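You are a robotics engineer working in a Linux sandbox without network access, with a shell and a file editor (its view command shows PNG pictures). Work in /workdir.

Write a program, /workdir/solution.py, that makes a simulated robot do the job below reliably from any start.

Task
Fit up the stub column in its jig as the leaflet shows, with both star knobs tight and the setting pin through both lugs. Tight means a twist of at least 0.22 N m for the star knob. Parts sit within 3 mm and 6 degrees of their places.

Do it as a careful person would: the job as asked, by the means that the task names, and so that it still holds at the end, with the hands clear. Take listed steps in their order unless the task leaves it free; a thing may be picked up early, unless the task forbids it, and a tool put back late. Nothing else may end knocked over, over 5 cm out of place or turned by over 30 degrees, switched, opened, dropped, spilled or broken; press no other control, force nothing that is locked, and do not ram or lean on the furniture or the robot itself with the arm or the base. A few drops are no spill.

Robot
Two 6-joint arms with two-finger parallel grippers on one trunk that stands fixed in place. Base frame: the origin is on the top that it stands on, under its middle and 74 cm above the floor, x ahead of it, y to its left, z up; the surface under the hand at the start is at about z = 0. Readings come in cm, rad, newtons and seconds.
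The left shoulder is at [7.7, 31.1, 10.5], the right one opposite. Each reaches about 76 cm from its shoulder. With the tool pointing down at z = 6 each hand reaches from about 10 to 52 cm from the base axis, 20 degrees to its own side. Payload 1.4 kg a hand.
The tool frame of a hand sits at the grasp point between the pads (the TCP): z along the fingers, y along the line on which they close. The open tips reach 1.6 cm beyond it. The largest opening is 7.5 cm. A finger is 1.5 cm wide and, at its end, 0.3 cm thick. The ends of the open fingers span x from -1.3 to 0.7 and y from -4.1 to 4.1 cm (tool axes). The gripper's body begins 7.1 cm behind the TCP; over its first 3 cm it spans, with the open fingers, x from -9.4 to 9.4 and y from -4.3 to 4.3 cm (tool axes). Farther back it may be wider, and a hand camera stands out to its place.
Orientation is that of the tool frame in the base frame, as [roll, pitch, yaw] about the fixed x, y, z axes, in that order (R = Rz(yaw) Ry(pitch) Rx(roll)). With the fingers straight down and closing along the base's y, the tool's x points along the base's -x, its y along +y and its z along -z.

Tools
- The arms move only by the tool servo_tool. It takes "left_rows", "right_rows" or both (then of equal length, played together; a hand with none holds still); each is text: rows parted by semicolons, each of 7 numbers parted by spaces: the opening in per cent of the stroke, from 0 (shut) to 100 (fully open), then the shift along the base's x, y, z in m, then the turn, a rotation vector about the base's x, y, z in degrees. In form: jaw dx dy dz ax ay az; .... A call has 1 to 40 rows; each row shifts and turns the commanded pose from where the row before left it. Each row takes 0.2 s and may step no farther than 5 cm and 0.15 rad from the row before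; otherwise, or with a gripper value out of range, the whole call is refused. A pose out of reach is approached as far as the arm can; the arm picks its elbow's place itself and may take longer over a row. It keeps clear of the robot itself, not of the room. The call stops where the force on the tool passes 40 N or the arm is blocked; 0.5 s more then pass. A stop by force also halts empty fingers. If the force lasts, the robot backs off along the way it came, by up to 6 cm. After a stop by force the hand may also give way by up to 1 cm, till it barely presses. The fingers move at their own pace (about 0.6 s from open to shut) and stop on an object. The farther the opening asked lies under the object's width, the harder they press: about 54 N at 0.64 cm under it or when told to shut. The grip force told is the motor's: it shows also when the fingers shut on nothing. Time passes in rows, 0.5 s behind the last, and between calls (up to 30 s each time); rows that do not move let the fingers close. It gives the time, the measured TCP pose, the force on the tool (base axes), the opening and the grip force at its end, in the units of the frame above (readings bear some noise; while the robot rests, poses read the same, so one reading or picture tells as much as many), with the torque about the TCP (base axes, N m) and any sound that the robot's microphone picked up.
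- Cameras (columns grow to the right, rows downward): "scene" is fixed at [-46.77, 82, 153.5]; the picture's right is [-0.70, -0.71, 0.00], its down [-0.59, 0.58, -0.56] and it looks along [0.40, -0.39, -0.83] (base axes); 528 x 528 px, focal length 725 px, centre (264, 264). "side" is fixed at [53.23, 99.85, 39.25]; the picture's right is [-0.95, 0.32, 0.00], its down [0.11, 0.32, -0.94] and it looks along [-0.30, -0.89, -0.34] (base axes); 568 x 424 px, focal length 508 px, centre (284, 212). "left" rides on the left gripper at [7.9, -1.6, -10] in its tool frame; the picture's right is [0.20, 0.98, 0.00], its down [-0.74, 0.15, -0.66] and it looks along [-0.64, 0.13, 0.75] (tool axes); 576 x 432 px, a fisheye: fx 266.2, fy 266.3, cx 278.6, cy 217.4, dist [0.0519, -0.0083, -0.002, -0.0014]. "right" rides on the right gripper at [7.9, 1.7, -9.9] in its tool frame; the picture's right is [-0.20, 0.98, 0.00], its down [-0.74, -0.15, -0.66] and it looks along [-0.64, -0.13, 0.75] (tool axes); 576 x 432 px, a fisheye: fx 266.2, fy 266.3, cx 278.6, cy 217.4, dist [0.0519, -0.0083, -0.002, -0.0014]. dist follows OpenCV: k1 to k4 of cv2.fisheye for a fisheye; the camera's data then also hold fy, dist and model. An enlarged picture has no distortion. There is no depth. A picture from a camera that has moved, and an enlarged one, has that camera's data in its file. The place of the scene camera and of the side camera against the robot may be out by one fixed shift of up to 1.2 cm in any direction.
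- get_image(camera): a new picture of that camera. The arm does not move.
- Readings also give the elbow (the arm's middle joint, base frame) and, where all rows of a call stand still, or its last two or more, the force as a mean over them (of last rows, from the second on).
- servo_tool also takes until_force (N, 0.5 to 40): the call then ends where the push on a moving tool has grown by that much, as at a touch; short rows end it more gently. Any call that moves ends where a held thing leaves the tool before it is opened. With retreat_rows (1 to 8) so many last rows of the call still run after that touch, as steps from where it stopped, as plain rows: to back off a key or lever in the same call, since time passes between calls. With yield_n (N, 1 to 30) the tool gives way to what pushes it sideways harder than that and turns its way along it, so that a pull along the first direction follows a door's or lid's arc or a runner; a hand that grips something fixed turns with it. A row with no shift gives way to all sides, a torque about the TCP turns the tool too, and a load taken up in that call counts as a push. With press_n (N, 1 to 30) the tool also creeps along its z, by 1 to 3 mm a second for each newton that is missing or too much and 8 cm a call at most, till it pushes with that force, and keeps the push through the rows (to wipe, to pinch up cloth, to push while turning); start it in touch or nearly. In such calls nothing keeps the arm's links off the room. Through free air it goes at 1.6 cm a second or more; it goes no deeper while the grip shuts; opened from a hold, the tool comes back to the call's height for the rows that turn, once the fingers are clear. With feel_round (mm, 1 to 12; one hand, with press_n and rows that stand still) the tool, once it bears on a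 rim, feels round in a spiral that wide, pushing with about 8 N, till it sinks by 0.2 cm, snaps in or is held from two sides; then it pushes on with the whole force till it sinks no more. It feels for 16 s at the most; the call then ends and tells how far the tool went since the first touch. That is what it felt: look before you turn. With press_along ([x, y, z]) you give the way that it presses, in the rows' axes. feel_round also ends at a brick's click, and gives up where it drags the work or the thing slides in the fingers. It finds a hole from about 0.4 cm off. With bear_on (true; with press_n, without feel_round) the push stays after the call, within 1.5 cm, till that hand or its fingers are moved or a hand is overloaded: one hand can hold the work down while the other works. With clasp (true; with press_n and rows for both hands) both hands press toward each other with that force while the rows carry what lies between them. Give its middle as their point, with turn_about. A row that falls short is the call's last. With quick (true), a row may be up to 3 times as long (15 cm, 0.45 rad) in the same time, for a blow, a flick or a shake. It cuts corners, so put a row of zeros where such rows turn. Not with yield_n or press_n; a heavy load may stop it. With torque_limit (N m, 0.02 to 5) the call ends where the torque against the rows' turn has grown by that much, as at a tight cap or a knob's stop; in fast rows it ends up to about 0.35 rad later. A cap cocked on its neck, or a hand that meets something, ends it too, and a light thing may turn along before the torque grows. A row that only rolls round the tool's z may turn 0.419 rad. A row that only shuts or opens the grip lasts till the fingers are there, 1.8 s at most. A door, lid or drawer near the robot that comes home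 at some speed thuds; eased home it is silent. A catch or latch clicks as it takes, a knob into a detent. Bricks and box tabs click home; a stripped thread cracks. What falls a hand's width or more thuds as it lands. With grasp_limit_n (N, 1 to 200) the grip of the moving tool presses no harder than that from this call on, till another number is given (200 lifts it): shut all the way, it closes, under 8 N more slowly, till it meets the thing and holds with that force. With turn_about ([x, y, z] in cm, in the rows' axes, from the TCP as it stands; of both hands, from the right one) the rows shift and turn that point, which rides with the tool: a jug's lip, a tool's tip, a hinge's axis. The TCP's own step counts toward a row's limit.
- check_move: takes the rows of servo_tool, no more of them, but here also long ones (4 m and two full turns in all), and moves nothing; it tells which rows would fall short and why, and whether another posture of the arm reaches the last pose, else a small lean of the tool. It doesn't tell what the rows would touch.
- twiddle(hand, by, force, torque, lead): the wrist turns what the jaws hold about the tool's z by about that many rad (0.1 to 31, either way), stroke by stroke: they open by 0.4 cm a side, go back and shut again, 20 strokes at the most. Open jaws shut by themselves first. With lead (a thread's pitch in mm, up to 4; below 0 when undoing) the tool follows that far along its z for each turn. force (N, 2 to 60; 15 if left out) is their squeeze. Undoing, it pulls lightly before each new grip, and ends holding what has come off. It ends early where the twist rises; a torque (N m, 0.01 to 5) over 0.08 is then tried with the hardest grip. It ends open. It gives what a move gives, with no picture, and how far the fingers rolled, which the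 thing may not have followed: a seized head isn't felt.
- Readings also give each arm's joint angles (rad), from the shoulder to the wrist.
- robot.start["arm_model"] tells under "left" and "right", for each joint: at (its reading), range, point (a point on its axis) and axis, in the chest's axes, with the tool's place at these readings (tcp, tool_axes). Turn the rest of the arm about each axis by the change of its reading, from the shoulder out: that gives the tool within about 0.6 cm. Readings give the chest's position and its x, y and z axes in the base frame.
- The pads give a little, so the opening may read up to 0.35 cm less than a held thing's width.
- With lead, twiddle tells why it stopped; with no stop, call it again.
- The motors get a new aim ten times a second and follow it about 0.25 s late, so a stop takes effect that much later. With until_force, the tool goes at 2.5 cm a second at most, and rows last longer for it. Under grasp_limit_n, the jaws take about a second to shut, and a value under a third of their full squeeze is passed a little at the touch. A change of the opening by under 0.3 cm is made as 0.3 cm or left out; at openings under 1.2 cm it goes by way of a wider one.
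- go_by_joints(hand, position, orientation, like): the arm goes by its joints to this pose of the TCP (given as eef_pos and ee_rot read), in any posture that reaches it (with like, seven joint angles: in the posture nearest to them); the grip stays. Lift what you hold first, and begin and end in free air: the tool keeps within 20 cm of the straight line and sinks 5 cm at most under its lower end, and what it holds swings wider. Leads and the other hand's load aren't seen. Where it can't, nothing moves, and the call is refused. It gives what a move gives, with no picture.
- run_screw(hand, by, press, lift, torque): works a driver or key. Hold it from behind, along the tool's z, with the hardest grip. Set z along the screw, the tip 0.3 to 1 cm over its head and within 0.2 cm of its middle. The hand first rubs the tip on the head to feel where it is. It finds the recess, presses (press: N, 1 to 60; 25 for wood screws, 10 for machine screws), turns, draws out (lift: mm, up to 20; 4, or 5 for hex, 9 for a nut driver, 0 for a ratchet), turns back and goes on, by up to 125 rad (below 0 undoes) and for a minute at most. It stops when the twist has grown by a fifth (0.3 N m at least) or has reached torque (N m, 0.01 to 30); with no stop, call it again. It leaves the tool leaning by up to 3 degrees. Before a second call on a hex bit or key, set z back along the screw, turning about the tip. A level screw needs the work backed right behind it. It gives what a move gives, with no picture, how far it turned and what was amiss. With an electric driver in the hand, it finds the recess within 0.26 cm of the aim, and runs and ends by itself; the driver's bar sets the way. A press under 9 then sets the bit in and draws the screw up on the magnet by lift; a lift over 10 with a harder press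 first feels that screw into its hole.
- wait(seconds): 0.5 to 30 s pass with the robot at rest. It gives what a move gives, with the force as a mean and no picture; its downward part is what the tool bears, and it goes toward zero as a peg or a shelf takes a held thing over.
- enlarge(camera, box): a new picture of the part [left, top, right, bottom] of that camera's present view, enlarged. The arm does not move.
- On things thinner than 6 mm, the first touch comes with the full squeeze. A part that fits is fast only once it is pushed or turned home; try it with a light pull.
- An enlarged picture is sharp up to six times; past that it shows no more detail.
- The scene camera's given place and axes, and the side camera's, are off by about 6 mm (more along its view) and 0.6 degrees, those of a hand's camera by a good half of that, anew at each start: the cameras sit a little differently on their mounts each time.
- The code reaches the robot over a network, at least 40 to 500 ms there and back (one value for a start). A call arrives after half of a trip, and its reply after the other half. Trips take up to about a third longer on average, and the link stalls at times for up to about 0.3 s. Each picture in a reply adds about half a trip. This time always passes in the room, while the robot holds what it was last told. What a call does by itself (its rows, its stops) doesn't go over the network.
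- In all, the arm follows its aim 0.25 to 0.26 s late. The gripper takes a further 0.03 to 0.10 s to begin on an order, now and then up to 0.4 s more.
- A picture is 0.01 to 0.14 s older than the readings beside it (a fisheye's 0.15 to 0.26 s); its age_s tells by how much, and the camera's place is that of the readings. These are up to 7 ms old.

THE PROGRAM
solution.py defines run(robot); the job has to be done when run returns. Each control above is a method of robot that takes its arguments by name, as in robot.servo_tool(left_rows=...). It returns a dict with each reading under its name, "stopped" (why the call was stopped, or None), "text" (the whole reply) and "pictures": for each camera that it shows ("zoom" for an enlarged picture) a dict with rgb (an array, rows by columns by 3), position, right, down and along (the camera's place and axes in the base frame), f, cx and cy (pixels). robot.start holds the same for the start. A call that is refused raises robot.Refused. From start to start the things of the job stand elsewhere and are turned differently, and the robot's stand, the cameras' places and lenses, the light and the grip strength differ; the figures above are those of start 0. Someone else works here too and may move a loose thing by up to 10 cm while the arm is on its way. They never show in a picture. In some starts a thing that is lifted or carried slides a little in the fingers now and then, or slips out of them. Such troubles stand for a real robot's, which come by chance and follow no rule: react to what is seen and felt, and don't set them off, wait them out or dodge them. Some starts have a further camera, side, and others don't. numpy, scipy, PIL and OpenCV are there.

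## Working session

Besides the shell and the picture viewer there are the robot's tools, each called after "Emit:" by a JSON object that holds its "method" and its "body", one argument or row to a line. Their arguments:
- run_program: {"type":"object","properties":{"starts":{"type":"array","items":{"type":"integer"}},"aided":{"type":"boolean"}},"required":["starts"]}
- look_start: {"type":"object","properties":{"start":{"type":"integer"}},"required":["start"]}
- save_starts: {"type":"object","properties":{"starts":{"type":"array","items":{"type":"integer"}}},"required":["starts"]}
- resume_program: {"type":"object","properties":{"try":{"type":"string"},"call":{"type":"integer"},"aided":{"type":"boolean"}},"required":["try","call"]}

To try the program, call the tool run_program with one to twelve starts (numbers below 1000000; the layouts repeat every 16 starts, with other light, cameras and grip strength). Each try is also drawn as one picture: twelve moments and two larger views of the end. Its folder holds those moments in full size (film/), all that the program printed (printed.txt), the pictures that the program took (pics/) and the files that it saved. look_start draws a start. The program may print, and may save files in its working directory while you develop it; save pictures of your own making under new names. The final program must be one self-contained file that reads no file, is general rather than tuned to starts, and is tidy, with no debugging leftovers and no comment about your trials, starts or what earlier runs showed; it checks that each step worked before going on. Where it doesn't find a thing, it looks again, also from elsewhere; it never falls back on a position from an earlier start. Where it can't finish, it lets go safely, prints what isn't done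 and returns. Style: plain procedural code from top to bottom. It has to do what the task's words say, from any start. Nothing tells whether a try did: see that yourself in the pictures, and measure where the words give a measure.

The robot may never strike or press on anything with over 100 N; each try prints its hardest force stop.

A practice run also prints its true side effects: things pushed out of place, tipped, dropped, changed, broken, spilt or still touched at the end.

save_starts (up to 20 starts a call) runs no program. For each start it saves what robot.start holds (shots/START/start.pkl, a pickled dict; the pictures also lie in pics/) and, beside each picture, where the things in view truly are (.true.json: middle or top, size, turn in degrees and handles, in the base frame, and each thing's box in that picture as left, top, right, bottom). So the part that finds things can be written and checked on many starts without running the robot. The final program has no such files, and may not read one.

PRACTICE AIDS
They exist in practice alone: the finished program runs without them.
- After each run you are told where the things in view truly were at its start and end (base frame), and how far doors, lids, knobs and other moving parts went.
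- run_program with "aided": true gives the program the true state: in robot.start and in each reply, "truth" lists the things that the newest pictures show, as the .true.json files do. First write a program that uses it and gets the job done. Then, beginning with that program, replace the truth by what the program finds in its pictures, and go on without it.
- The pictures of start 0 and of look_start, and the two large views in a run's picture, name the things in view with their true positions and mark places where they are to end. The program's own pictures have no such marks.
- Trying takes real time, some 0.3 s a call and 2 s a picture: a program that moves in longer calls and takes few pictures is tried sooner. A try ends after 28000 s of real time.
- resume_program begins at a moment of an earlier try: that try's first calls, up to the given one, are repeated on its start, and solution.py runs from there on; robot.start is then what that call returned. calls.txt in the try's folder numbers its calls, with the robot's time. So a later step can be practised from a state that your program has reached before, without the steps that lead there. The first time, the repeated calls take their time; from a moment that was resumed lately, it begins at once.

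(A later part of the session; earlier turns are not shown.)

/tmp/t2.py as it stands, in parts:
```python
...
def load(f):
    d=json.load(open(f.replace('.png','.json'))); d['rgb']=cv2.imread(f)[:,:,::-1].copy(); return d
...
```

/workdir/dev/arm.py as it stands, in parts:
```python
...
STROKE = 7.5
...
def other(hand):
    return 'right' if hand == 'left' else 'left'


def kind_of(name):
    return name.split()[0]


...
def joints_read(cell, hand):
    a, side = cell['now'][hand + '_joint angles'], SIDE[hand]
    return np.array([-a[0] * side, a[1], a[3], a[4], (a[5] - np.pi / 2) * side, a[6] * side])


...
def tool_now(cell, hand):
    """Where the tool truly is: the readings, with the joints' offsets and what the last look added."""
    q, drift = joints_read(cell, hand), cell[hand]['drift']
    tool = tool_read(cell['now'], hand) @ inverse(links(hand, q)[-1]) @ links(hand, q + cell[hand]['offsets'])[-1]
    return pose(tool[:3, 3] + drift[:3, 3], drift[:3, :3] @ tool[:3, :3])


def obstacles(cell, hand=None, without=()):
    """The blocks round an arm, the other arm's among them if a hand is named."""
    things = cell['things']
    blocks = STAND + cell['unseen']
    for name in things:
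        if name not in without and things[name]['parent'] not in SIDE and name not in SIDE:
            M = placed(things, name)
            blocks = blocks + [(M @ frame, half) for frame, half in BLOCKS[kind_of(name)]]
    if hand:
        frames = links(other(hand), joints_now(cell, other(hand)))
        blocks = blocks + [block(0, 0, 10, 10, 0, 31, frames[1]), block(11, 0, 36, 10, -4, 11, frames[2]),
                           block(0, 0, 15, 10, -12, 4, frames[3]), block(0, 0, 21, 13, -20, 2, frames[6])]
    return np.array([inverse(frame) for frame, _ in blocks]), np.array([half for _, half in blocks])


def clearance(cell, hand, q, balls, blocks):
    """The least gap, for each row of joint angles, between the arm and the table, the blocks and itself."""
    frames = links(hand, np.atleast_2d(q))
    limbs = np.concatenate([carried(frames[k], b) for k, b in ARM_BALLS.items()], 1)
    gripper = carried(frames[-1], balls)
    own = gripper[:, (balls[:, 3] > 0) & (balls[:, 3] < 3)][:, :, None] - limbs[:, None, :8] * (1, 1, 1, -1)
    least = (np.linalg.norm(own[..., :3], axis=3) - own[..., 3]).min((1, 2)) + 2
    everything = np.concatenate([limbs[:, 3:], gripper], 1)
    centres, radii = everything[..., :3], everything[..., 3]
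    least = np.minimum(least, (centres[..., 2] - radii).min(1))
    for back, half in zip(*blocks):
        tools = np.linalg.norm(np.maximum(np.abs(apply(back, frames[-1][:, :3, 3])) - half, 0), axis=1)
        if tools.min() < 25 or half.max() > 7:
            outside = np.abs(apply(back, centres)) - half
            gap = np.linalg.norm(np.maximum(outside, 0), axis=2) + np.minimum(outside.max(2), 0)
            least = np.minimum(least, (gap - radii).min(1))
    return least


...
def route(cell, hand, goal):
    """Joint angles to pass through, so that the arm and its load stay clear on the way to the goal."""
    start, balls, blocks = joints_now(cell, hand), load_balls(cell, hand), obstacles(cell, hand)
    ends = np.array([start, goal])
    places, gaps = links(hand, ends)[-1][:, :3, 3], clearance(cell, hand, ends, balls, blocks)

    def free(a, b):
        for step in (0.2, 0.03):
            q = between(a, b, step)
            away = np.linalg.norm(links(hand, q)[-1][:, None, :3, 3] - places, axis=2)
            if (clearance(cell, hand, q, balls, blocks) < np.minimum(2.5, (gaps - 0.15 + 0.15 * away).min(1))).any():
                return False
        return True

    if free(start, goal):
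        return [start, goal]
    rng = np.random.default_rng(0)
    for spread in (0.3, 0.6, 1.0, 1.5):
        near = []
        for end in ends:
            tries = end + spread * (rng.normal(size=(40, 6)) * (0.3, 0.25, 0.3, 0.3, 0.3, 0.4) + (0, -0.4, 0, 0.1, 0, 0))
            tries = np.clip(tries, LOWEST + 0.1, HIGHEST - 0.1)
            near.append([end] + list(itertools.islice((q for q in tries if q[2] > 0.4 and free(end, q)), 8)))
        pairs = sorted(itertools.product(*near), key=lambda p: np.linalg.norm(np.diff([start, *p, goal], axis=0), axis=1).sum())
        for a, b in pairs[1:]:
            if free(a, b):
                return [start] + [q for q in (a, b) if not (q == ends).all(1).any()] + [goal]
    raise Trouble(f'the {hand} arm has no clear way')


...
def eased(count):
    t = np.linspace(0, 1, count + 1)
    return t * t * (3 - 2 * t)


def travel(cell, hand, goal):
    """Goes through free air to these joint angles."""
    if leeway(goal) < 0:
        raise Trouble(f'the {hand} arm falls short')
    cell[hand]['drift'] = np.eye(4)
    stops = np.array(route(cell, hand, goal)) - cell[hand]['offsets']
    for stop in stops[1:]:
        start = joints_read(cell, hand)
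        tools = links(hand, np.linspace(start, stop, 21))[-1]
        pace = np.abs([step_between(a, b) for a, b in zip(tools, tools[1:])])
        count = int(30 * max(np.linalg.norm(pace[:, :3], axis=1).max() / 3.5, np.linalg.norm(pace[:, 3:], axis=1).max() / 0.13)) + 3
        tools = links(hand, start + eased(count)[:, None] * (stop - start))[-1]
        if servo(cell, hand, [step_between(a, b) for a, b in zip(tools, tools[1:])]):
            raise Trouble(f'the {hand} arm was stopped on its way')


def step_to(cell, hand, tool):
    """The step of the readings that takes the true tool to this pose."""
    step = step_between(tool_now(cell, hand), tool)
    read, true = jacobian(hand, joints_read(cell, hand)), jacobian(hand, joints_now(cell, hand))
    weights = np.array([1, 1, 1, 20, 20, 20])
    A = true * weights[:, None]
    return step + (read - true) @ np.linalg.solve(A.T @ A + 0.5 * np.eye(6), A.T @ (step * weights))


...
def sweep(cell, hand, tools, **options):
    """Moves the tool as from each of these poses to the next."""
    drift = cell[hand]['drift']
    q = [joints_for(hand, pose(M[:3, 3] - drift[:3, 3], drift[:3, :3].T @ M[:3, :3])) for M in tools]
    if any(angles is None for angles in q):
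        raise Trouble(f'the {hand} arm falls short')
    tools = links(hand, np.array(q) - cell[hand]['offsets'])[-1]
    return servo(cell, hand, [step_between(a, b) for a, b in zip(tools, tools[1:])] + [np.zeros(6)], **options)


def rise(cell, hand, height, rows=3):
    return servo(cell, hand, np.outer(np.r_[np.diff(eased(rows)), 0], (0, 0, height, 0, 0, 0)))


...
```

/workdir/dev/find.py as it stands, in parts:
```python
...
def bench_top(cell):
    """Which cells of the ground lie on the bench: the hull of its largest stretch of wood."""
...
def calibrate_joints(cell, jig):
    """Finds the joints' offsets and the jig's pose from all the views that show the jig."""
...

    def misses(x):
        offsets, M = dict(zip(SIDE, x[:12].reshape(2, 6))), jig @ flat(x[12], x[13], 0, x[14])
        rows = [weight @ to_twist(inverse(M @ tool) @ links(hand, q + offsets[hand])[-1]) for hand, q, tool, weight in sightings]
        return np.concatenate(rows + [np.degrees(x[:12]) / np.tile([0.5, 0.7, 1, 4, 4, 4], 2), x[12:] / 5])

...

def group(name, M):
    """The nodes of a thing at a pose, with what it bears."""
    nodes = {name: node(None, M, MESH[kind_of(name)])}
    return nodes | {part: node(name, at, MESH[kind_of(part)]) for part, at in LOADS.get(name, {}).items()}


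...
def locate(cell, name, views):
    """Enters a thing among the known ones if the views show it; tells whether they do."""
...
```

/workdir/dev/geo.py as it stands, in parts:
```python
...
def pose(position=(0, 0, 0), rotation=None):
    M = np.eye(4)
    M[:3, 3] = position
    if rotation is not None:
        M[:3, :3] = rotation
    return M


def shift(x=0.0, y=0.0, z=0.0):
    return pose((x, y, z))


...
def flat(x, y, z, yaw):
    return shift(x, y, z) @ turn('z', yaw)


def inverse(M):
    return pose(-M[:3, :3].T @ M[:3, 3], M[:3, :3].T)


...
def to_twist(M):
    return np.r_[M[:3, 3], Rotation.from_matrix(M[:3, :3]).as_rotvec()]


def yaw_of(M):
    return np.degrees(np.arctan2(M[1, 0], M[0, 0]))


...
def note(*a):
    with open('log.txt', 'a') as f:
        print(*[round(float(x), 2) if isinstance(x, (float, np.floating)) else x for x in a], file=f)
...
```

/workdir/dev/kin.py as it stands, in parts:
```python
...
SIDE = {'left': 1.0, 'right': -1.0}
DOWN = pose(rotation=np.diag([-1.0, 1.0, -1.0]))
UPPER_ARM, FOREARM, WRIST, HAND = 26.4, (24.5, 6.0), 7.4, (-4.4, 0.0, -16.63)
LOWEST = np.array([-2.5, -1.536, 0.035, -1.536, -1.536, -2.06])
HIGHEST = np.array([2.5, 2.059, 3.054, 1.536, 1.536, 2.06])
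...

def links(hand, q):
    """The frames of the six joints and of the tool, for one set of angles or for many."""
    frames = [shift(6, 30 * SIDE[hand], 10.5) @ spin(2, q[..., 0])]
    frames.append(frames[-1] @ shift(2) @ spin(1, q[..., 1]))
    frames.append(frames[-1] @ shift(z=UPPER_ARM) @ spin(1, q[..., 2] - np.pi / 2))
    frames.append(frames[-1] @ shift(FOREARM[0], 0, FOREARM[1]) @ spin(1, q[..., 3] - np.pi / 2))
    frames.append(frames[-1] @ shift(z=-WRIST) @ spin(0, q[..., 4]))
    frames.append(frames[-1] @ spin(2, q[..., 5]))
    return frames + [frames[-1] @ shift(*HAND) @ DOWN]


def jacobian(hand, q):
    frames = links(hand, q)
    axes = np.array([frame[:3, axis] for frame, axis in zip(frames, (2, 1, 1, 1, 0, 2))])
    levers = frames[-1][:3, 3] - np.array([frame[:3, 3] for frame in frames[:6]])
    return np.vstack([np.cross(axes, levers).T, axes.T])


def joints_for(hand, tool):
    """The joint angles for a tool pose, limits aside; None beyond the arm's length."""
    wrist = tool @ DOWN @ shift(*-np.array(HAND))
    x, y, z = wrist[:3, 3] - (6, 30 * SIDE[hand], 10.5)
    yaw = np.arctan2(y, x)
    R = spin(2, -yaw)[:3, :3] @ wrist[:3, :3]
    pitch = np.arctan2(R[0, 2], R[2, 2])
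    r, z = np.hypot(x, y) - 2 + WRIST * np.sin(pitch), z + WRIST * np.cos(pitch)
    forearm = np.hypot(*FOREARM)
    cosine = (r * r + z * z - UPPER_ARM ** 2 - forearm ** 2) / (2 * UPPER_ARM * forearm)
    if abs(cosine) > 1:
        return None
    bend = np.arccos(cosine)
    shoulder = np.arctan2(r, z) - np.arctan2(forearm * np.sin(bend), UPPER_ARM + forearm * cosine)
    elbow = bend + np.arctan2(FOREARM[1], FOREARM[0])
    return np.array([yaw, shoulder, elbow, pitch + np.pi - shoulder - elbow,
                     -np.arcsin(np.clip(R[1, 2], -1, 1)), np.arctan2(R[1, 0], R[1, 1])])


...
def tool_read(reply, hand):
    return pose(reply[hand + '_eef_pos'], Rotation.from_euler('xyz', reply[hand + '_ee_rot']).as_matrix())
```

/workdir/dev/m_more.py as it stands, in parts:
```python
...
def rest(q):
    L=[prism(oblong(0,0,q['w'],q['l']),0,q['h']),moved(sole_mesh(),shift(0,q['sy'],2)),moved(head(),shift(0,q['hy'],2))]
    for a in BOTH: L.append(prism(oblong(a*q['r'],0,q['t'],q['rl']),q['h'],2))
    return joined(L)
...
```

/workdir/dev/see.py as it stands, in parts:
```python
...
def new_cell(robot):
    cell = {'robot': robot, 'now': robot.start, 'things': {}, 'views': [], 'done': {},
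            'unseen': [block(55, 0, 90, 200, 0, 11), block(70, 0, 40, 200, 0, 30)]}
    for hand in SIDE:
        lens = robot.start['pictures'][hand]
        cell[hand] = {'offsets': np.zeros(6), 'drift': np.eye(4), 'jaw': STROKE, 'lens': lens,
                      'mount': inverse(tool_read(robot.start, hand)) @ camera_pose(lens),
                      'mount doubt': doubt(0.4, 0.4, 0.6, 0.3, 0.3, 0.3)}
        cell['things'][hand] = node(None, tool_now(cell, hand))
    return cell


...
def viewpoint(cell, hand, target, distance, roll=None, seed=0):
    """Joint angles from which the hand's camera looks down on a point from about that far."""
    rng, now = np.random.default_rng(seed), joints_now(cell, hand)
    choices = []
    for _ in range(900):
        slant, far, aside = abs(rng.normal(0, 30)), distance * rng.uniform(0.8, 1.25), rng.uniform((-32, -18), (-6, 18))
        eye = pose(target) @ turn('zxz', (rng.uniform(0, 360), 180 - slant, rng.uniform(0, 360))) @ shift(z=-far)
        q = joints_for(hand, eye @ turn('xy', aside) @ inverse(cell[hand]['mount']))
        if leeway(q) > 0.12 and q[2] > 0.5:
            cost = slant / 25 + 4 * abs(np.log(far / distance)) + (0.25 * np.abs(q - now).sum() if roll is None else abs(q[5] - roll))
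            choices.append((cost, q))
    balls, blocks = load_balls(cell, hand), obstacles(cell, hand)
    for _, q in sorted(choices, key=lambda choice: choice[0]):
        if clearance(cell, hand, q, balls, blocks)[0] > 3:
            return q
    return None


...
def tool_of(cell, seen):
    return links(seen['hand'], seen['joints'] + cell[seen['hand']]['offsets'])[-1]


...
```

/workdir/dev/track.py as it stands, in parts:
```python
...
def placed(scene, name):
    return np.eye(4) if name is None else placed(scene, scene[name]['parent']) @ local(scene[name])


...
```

```bash
cd /workdir
cp -r dev /tmp/dev_ctx3
python - <<'E'
import re
def edit(p,*pairs):
    p='/workdir/dev/'+p; s=open(p).read()
    for a,b in pairs:
        assert a in s,(p,a)
        s=s.replace(a,b)
    open(p,'w').write(s)
edit('kin.py',
("UPPER_ARM, FOREARM, WRIST, HAND = 26.4, (24.5, 6.0), 7.4, (-4.4, 0.0, -16.63)\n",
 "UPPER_ARM, FOREARM, WRIST = 26.4, (24.5, 6.0), 7.4\nDRAWN = {hand: {'foot': np.array([6, 30 * side, 10.5]), 'pads': np.array([-4.4, 0, -16.63])} for hand, side in SIDE.items()}\n"),
("def links(hand, q):","def links(arm, q):"),("shift(6, 30 * SIDE[hand], 10.5) @ spin","pose(arm['foot']) @ spin"),("shift(*HAND) @ DOWN]","pose(arm['pads']) @ DOWN]"),
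("def jacobian(hand, q):\n    frames = links(hand, q)","def jacobian(arm, q):\n    frames = links(arm, q)"),
("def joints_for(hand, tool):","def joints_for(arm, tool):"),("shift(*-np.array(HAND))","pose(-arm['pads'])"),("- (6, 30 * SIDE[hand], 10.5)","- arm['foot']"))
edit('arm.py',
("""    q, drift = joints_read(cell, hand), cell[hand]['drift']
    tool = tool_read(cell['now'], hand) @ inverse(links(hand, q)[-1]) @ links(hand, q + cell[hand]['offsets'])[-1]
""","""    arm, q, drift = cell[hand], joints_read(cell, hand), cell[hand]['drift']
    tool = tool_read(cell['now'], hand) @ inverse(links(DRAWN[hand], q)[-1]) @ links(arm, q + arm['offsets'])[-1]
"""),
("links(other(hand), joints_now","links(cell[other(hand)], joints_now"),
("links(hand, np.atleast_2d(q))","links(cell[hand], np.atleast_2d(q))"),("links(hand, ends)","links(cell[hand], ends)"),
("np.linalg.norm(links(hand, q)","np.linalg.norm(links(cell[hand], q)"),
("links(hand, np.linspace(start, stop, 21))","links(DRAWN[hand], np.linspace(start, stop, 21))"),
("links(hand, start + eased","links(DRAWN[hand], start + eased"),
("jacobian(hand, joints_read(cell, hand)), jacobian(hand, joints_now","jacobian(DRAWN[hand], joints_read(cell, hand)), jacobian(cell[hand], joints_now"),
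("joints_for(hand, pose(","joints_for(cell[hand], pose("),("links(hand, np.array(q) -","links(DRAWN[hand], np.array(q) -"),
("""    t = np.linspace(0, 1, count + 1)
    return t * t * (3 - 2 * t)""","""    \"\"\"From 0 to 1 in so many gentle steps, and one more to come to rest.\"\"\"
    t = np.r_[np.linspace(0, 1, count + 1), 1]
    return t * t * (3 - 2 * t)"""),
("np.outer(np.r_[np.diff(eased(rows)), 0], (0, 0, height, 0, 0, 0))","np.outer(np.diff(eased(rows)), (0, 0, height, 0, 0, 0))"))
edit('see.py',
("""        cell[hand] = {'offsets': np.zeros(6), 'drift': np.eye(4), 'jaw': STROKE, 'lens': lens,
""","""        cell[hand] = {'foot': DRAWN[hand]['foot'], 'pads': DRAWN[hand]['pads'] + (-0.2, 0, 0.22), 'offsets': np.zeros(6),
                      'first joints': joints_read(cell, hand), 'drift': np.eye(4), 'jaw': STROKE, 'lens': lens,
"""),
("joints_for(hand, eye","joints_for(cell[hand], eye"),
("return links(seen['hand'], seen['joints']","return links(cell[seen['hand']], seen['joints']"))
s=open('/workdir/dev/find.py').read()
a=s.index("    def misses(x):"); b=s.index("def group(")
s=s[:a]+'''    def arms(x):
        """The readings are true where a hand starts, so the offsets go with a shift of the arm's foot."""
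        for hand, part in zip(SIDE, x[3:].reshape(2, 9)):
            offsets, q = np.radians(part[:6]), cell[hand]['first joints']
            ends = links(DRAWN[hand], np.array([q, q + offsets]))[-1][:, :3, 3]
            yield hand, dict(cell[hand], offsets=offsets, foot=DRAWN[hand]['foot'] + ends[0] - ends[1] + part[6:])

    def misses(x):
        arm, M = dict(arms(x)), jig @ flat(x[0], x[1], 0, x[2])
        rows = [weight @ to_twist(inverse(M @ tool) @ links(arm[hand], q + arm[hand]['offsets'])[-1]) for hand, q, tool, weight in sightings]
        return np.concatenate(rows + [x / np.r_[5, 5, 5, np.tile([0.35, 0.8, 2, 4, 1.2, 2.5, 0.12, 0.12, 0.2], 2)]])

    x = least_squares(misses, np.zeros(21), loss='soft_l1').x
    cell.update(arms(x))
    note('offsets', x[3:], 'rms', np.sqrt(np.mean(misses(x) ** 2)), 'jig', (jig @ flat(x[0], x[1], 0, x[2]))[:2, 3], yaw_of(jig) + x[2])
    return jig @ flat(x[0], x[1], 0, x[2]), {hand: sum(s[0] == hand for s in sightings) for hand in SIDE}


'''+s[b:]
open('/workdir/dev/find.py','w').write(s)
E
sed -i 's/joints_for(hand, /joints_for(cell[hand], /' dev/plan.py dev/handle.py
cat > /tmp/sv.py <<'E'
import sys; sys.path.insert(0,'/workdir/dev')
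from handle import *
import json,glob
def fresh(r):
    c=pickle.load(open(f'/workdir/runs/{r}/cell_survey.pkl','rb')); i=int(r.split('start')[1])%16
    st=pickle.load(open(f'/workdir/shots/{i}/start.pkl','rb'))
    for h in SIDE: c[h].update(foot=DRAWN[h]['foot'],pads=DRAWN[h]['pads']+(-.2,0,.22),offsets=np.zeros(6)); c[h].setdefault('first joints',joints_read({'now':st},h))
    jig=c['things']['jig']['at']
    for n in list(c['things']):
        if n not in SIDE: del c['things'][n]
    th={}
    for f in glob.glob(f'/workdir/shots/{i}/pics/*.true.json'):
        for t in json.load(open(f))['things']: th[(t['name'],tuple(t['centre']))]=t
    return c,jig,list(th.values())
N={'rest':'plate rest','holder':'gusset holder','post':'square post','strap':'clamp strap','knob':'star knob'}
if __name__=='__main__':
  for r in sys.argv[1:]:
    c,jig,th=fresh(r)
    jig,_=calibrate_joints(c,jig); c['things'].update(group('jig',jig)); c['bench']=bench_top(c); out=[]
    for n in ['rest', 'holder', 'leaflet', 'post', 'strap 1', 'strap 2', 'knob 1', 'knob 2']:
        if not locate(c,n,c['views']): out.append(n+' MISSING'); continue
        e=[placed(c['things'],n)[:2,3]-t['centre'][:2] for t in th if t['name']==N.get(kind_of(n))]
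        if e: out.append(f"{n[:2]}{min(e,key=np.linalg.norm).round(1)}")
    print(r[4:],'jig',jig[:2,3],round(yaw_of(jig),1),*out,flush=True)
E
cd /tmp; export OPENBLAS_NUM_THREADS=1; python sv.py 009_start8 009_start0 027_start99 027_start100 > a.txt & python sv.py 027_start101 027_start105 027_start110 027_start111; wait; cat a.txt
```

```text
start101 jig [31.88 14.97] 0.1 re[-0.  -0.1] ho[ 0.1 -0.2] po[-0. -0.] st[-0. -0.] st[-0.1  0.1] kn[-0.1 -0.2] kn[-0.   0.1]
start105 jig [32.03 15.07] -0.0 re[0.2 0.2] ho[-0.2 -0. ] po[0.  0.2] st[0.1 0.3] st[-0.1  0.4] kn[-0.1 -0. ] kn[-0.4 -0.2]
start110 jig [31.94 15.11] -0.0 re[0.3 0.1] ho[0.2 0. ] po[ 0. -0.] st[0.1 0.2] st[0.1 0.2] kn[ 0.2 -0.1] kn[-0.2 -0.4]
start111 jig [31.97 14.93] 0.1 re[0.1 0. ] ho[-0.  -0.2] po[ 0.1 -0.1] st[-0.2  0.1] st[-0.3  0.2] kn[-0.  -0.2] kn[-0.2 -0.2]
start8 jig [31.93 15.15] -0.1 re[0.3 0.1] ho[-0.3  0. ] po[-0.   0.4] st[-0.1  0.4] st[0.1 0.1] kn[-0.1  0.1] kn[-0.5 -0.1]
start0 jig [31.99 14.8 ] -0.0 re[ 0.1 -0.1] ho[-0.4 -0.2] po[-0.1  0.1] st[-0.1  0.1] strap 2 MISSING kn[-0.2 -0.4] kn[0.  0.2]
start99 jig [31.95 25.08] 0.1 re[0.2 0. ] po[-0.3 -0. ] st[-0.3  0.4] st[0. 0.] kn[0.2 0.1] kn[-0.1 -0. ]
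start100 jig [27.01  5.  ] -0.1 re[0.3 0. ] ho[0.1 0.1] po[ 0.1 -0.1] st[-0.1  0.2] st[-0.   0.1] kn[-0.1 -0.1] kn[0.1 0.1]
```

```bash
cd /workdir; ls; wc -l dev/*.py; cat solution.py
```

```text
dev
pics
runs
shots
solution.py
start0
   243 dev/arm.py
    55 dev/base.py
    21 dev/c_fit.py
    31 dev/c_model.py
     8 dev/dbg.py
    27 dev/devtools.py
   217 dev/find.py
   210 dev/geo.py
   372 dev/handle.py
    66 dev/kin.py
    11 dev/m.py
    52 dev/m_fing.py
    71 dev/m_fing2.py
    30 dev/m_hold.py
    29 dev/m_jig.py
    42 dev/m_more.py
    18 dev/m_rest.py
    19 dev/m_sole.py
    87 dev/meas.py
   108 dev/parts.py
   121 dev/plan.py
    86 dev/see.py
    17 dev/t1.py
    20 dev/t2.py
    15 dev/t3.py
    34 dev/t4.py
     7 dev/t5.py
    15 dev/t6.py
   217 dev/track.py
  2249 total
import os; os.environ["OPENBLAS_NUM_THREADS"]="1"
import sys; sys.path.insert(0,'/workdir/dev')
from handle import *
from devtools import *
import traceback
def run(robot):
    cell=new_cell(Counted(robot))
    try:
        survey(cell)
        checkpoint(cell,'survey')
        fit_up(cell)
    except Exception as e:
        note(traceback.format_exc()); checkpoint(cell,'fail'); print('FAIL',repr(e))
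```

```bash
cd /workdir/dev; cat geo.py kin.py
```

```text
import itertools
import numpy as np
import cv2
from scipy.optimize import least_squares
from scipy.spatial.transform import Rotation

# ---------------------------------------------------------------- poses (cm, degrees)

def pose(position=(0, 0, 0), rotation=None):
    M = np.eye(4)
    M[:3, 3] = position
    if rotation is not None:
        M[:3, :3] = rotation
    return M


def shift(x=0.0, y=0.0, z=0.0):
    return pose((x, y, z))


def turn(axis, degrees):
    return pose(rotation=Rotation.from_euler(axis, degrees, degrees=True).as_matrix())


def flat(x, y, z, yaw):
    return shift(x, y, z) @ turn('z', yaw)


def inverse(M):
    return pose(-M[:3, :3].T @ M[:3, 3], M[:3, :3].T)


def apply(M, points):
    return np.asarray(points, float) @ M[:3, :3].T + M[:3, 3]


def from_twist(v):
    return pose(v[:3], Rotation.from_rotvec(v[3:]).as_matrix())


def to_twist(M):
    return np.r_[M[:3, 3], Rotation.from_matrix(M[:3, :3]).as_rotvec()]


def yaw_of(M):
    return np.degrees(np.arctan2(M[1, 0], M[0, 0]))


def wrap(angle, period=360.0):
    return (angle + period / 2) % period - period / 2


def unit(v):
    return v / (np.linalg.norm(v, axis=-1, keepdims=True) + 1e-12)


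# ---------------------------------------------------------------- cameras

def camera_pose(picture):
    u, _, vt = np.linalg.svd(np.array([picture['right'], picture['down'], picture['along']], float).T)
    return pose(picture['position'], u @ vt)


def project(picture, P):
    """Pixels of points given in the camera's own frame."""
    if 'dist' not in picture:
        return picture['f'] * P[..., :2] / np.maximum(P[..., 2:], 1e-3) + (picture['cx'], picture['cy'])
    r = np.hypot(P[..., 0], P[..., 1]) + 1e-9
    angle = np.minimum(np.arctan2(r, P[..., 2]), 1.5)
    k, a = picture['dist'], angle * angle
    scale = angle * (1 + a * (k[0] + a * (k[1] + a * (k[2] + a * k[3])))) / r
    return P[..., :2] * scale[..., None] * (picture['f'], picture['fy']) + (picture['cx'], picture['cy'])


def sight(picture, pixels):
    """Unit rays of pixels, in the camera's own frame."""
    xy = (np.asarray(pixels, float) - (picture['cx'], picture['cy'])) / (picture['f'], picture.get('fy', picture['f']))
    if 'dist' not in picture:
        return unit(np.concatenate([xy, np.ones_like(xy[..., :1])], -1))
    r = np.linalg.norm(xy, axis=-1, keepdims=True) + 1e-9
    angle, k = r.copy(), picture['dist']
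    for _ in range(8):
        a = angle * angle
        angle = r / (1 + a * (k[0] + a * (k[1] + a * (k[2] + a * k[3]))))
    return np.concatenate([xy / r * np.sin(angle), np.cos(angle)], -1)


def on_level(picture, camera, pixels, z):
    d = sight(picture, pixels) @ camera[:3, :3].T
    return camera[:3, 3] + d * ((z - camera[2, 3]) / np.minimum(d[..., 2], -1e-3))[..., None]


# ---------------------------------------------------------------- solids

def solid(faces):
    """A mesh from plane faces; each is a list of loops, the outer one anticlockwise from outside."""
    triangles, owner, normals, sides = [], [], [], {}
    for loops in faces:
        outer = np.array(loops[0], float)
        normal = unit(np.cross(outer, np.roll(outer, -1, 0)).sum(0))
        for loop in loops:
            loop = np.array(loop, float)
            for i in range(1, len(loop) - 1):
                triangles.append(loop[[0, i, i + 1]])
                owner.append(len(normals))
            for a, b in zip(loop, np.roll(loop, -1, 0)):
                key = frozenset((tuple(a.round(6)), tuple(b.round(6))))
                sides.setdefault(key, [a, b]).append(normal)
        normals.append(normal)
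    edges = np.array([s for s in sides.values() if len(s) == 4])
    return {'triangles': np.array(triangles), 'owner': np.array(owner), 'normals': np.array(normals)[owner],
            'edges': edges[:, :2], 'beside': edges[:, 2:]}


def anticlockwise(outline):
    p = np.array(outline, float)
    q = np.roll(p, -1, 0)
    return p if (p[:, 0] * q[:, 1] - p[:, 1] * q[:, 0]).sum() > 0 else p[::-1]


def prism(outline, z0, z1, holes=()):
    loops = [anticlockwise(outline)] + [anticlockwise(h)[::-1] for h in holes]
    faces = [[[(x, y, z1) for x, y in loop] for loop in loops], [[(x, y, z0) for x, y in loop[::-1]] for loop in loops]]
    for loop in loops:
        for a, b in zip(loop, np.roll(loop, -1, 0)):
            faces.append([[(*a, z0), (*b, z0), (*b, z1), (*a, z1)]])
    return solid(faces)


def loft(rings):
    """A solid through rings of points, each anticlockwise about the way to the next."""
    faces = [[rings[0][::-1]], [rings[-1]]]
    for low, high in zip(rings, rings[1:]):
        for i in range(len(low)):
            faces.append([[low[i - 1], low[i], high[i], high[i - 1]]])
    return solid(faces)


def circle(x, y, radius, n=20):
    a = np.arange(n) * 2 * np.pi / n
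    return np.c_[x + radius * np.cos(a), y + radius * np.sin(a)]


def oblong(x, y, length, width, chamfer=0.0):
    a, b, c = length / 2, width / 2, chamfer
    if not c:
        return np.array([(-a, -b), (a, -b), (a, b), (-a, b)]) + (x, y)
    return np.array([(c - a, -b), (a - c, -b), (a, c - b), (a, b - c), (a - c, b), (c - a, b), (-a, b - c), (-a, c - b)]) + (x, y)


def lathe(x, y, profile, n=20):
    return loft([[(*p, z) for p in circle(x, y, radius, n)] for radius, z in profile])


def moved(mesh, M):
    R = M[:3, :3].T
    return dict(mesh, triangles=apply(M, mesh['triangles']), edges=apply(M, mesh['edges']),
                normals=mesh['normals'] @ R, beside=mesh['beside'] @ R)


def joined(meshes):
    first = np.cumsum([0] + [m['owner'][-1] + 1 for m in meshes])
    whole = {key: np.concatenate([m[key] for m in meshes]) for key in ('triangles', 'normals', 'edges', 'beside')}
    return dict(whole, owner=np.concatenate([m['owner'] + n for m, n in zip(meshes, first)]))


def hidden(points, mesh, eye, slack=0.04):
    """Which points the mesh hides from the eye; all three are in one frame."""
    corners = mesh['triangles'] - eye
    depth = np.einsum('ij,ij->i', corners[:, 0], mesh['normals'])
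    front = depth < 0
    covered = np.zeros(len(points), bool)
    if not front.any() or not len(points):
        return covered
    corners, normals, depth = corners[front], mesh['normals'][front], depth[front]
    distance = np.linalg.norm(points - eye, axis=1)
    rays = (points - eye) / distance[:, None]
    spokes = unit(corners.reshape(-1, 3))
    middle = unit(spokes.mean(0))
    cone = (spokes @ middle).min()
    near = np.flatnonzero(rays @ middle >= (cone if cone > 0 else -1))
    rays = rays[near] + (1.1e-6, 2.3e-6, 0.7e-6)
    above = sum((rays @ np.cross(corners[:, i - 1], corners[:, i]).T > 0).astype(np.int8) for i in range(3))
    starts = np.flatnonzero(np.diff(mesh['owner'][front], prepend=-1))
    winding = np.add.reduceat((above == 0).astype(np.int8) - (above == 3), starts, axis=1)
    reach = depth[starts] / np.minimum(rays @ normals[starts].T, -1e-9)
    covered[near] = ((winding != 0) & (reach < distance[near, None] - slack)).any(1)
    return covered


#DEV{
import os, pickle, time
cv2.setNumThreads(1)
np.set_printoptions(precision=2, suppress=True, linewidth=200)
def note(*a):
    with open('log.txt', 'a') as f:
        print(*[round(float(x), 2) if isinstance(x, (float, np.floating)) else x for x in a], file=f)
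SNAPS=[0]
def snap(scene, views, label):
    from track import outline
    ims=[]
    for pic,cam in views:
        im=pic['rgb'][:,:,::-1].copy(); s=outline(scene,pic,cam,4)
        cols=[(0,255,0),(0,255,255),(255,0,255),(255,255,0),(0,128,255)]; names=list(scene)
        for o,(u,v) in zip(s['owner'],s['pixels']): im[int(v),int(u)]=cols[names.index(o)%5]
        ims.append(np.pad(im,((0,576-im.shape[0]),(0,0),(0,0))))
    SNAPS[0]+=1; os.makedirs('snaps',exist_ok=True)
    cv2.imwrite(f'snaps/{SNAPS[0]:03d}.jpg',np.hstack(ims),[1,92]); return SNAPS[0]
from devtools import checkpoint
#DEV}
from geo import *

# ---------------------------------------------------------------- the arms

SIDE = {'left': 1.0, 'right': -1.0}
DOWN = pose(rotation=np.diag([-1.0, 1.0, -1.0]))
UPPER_ARM, FOREARM, WRIST = 26.4, (24.5, 6.0), 7.4
DRAWN = {hand: {'foot': np.array([6, 30 * side, 10.5]), 'pads': np.array([-4.4, 0, -16.63])} for hand, side in SIDE.items()}
LOWEST = np.array([-2.5, -1.536, 0.035, -1.536, -1.536, -2.06])
HIGHEST = np.array([2.5, 2.059, 3.054, 1.536, 1.536, 2.06])


def spin(axis, angle):
    i, j = (axis + 1) % 3, (axis + 2) % 3
    M = np.zeros(np.shape(angle) + (4, 4))
    M[..., axis, axis] = M[..., 3, 3] = 1
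    M[..., i, i] = M[..., j, j] = np.cos(angle)
    M[..., j, i] = np.sin(angle)
    M[..., i, j] = -M[..., j, i]
    return M


def links(arm, q):
    """The frames of the six joints and of the tool, for one set of angles or for many."""
    frames = [pose(arm['foot']) @ spin(2, q[..., 0])]
    frames.append(frames[-1] @ shift(2) @ spin(1, q[..., 1]))
    frames.append(frames[-1] @ shift(z=UPPER_ARM) @ spin(1, q[..., 2] - np.pi / 2))
    frames.append(frames[-1] @ shift(FOREARM[0], 0, FOREARM[1]) @ spin(1, q[..., 3] - np.pi / 2))
    frames.append(frames[-1] @ shift(z=-WRIST) @ spin(0, q[..., 4]))
    frames.append(frames[-1] @ spin(2, q[..., 5]))
    return frames + [frames[-1] @ pose(arm['pads']) @ DOWN]


def jacobian(arm, q):
    frames = links(arm, q)
    axes = np.array([frame[:3, axis] for frame, axis in zip(frames, (2, 1, 1, 1, 0, 2))])
    levers = frames[-1][:3, 3] - np.array([frame[:3, 3] for frame in frames[:6]])
    return np.vstack([np.cross(axes, levers).T, axes.T])


def joints_for(arm, tool):
    """The joint angles for a tool pose, limits aside; None beyond the arm's length."""
    wrist = tool @ DOWN @ pose(-arm['pads'])
    x, y, z = wrist[:3, 3] - arm['foot']
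    yaw = np.arctan2(y, x)
    R = spin(2, -yaw)[:3, :3] @ wrist[:3, :3]
    pitch = np.arctan2(R[0, 2], R[2, 2])
    r, z = np.hypot(x, y) - 2 + WRIST * np.sin(pitch), z + WRIST * np.cos(pitch)
    forearm = np.hypot(*FOREARM)
    cosine = (r * r + z * z - UPPER_ARM ** 2 - forearm ** 2) / (2 * UPPER_ARM * forearm)
    if abs(cosine) > 1:
        return None
    bend = np.arccos(cosine)
    shoulder = np.arctan2(r, z) - np.arctan2(forearm * np.sin(bend), UPPER_ARM + forearm * cosine)
    elbow = bend + np.arctan2(FOREARM[1], FOREARM[0])
    return np.array([yaw, shoulder, elbow, pitch + np.pi - shoulder - elbow,
                     -np.arcsin(np.clip(R[1, 2], -1, 1)), np.arctan2(R[1, 0], R[1, 1])])


def aimed(position, heading, lean=0.0):
    """A tool pose whose camera looks toward the heading; the fingers lean forward from straight down."""
    return flat(*position, heading) @ turn('y', -lean) @ DOWN


def tool_read(reply, hand):
    return pose(reply[hand + '_eef_pos'], Rotation.from_euler('xyz', reply[hand + '_ee_rot']).as_matrix())
```

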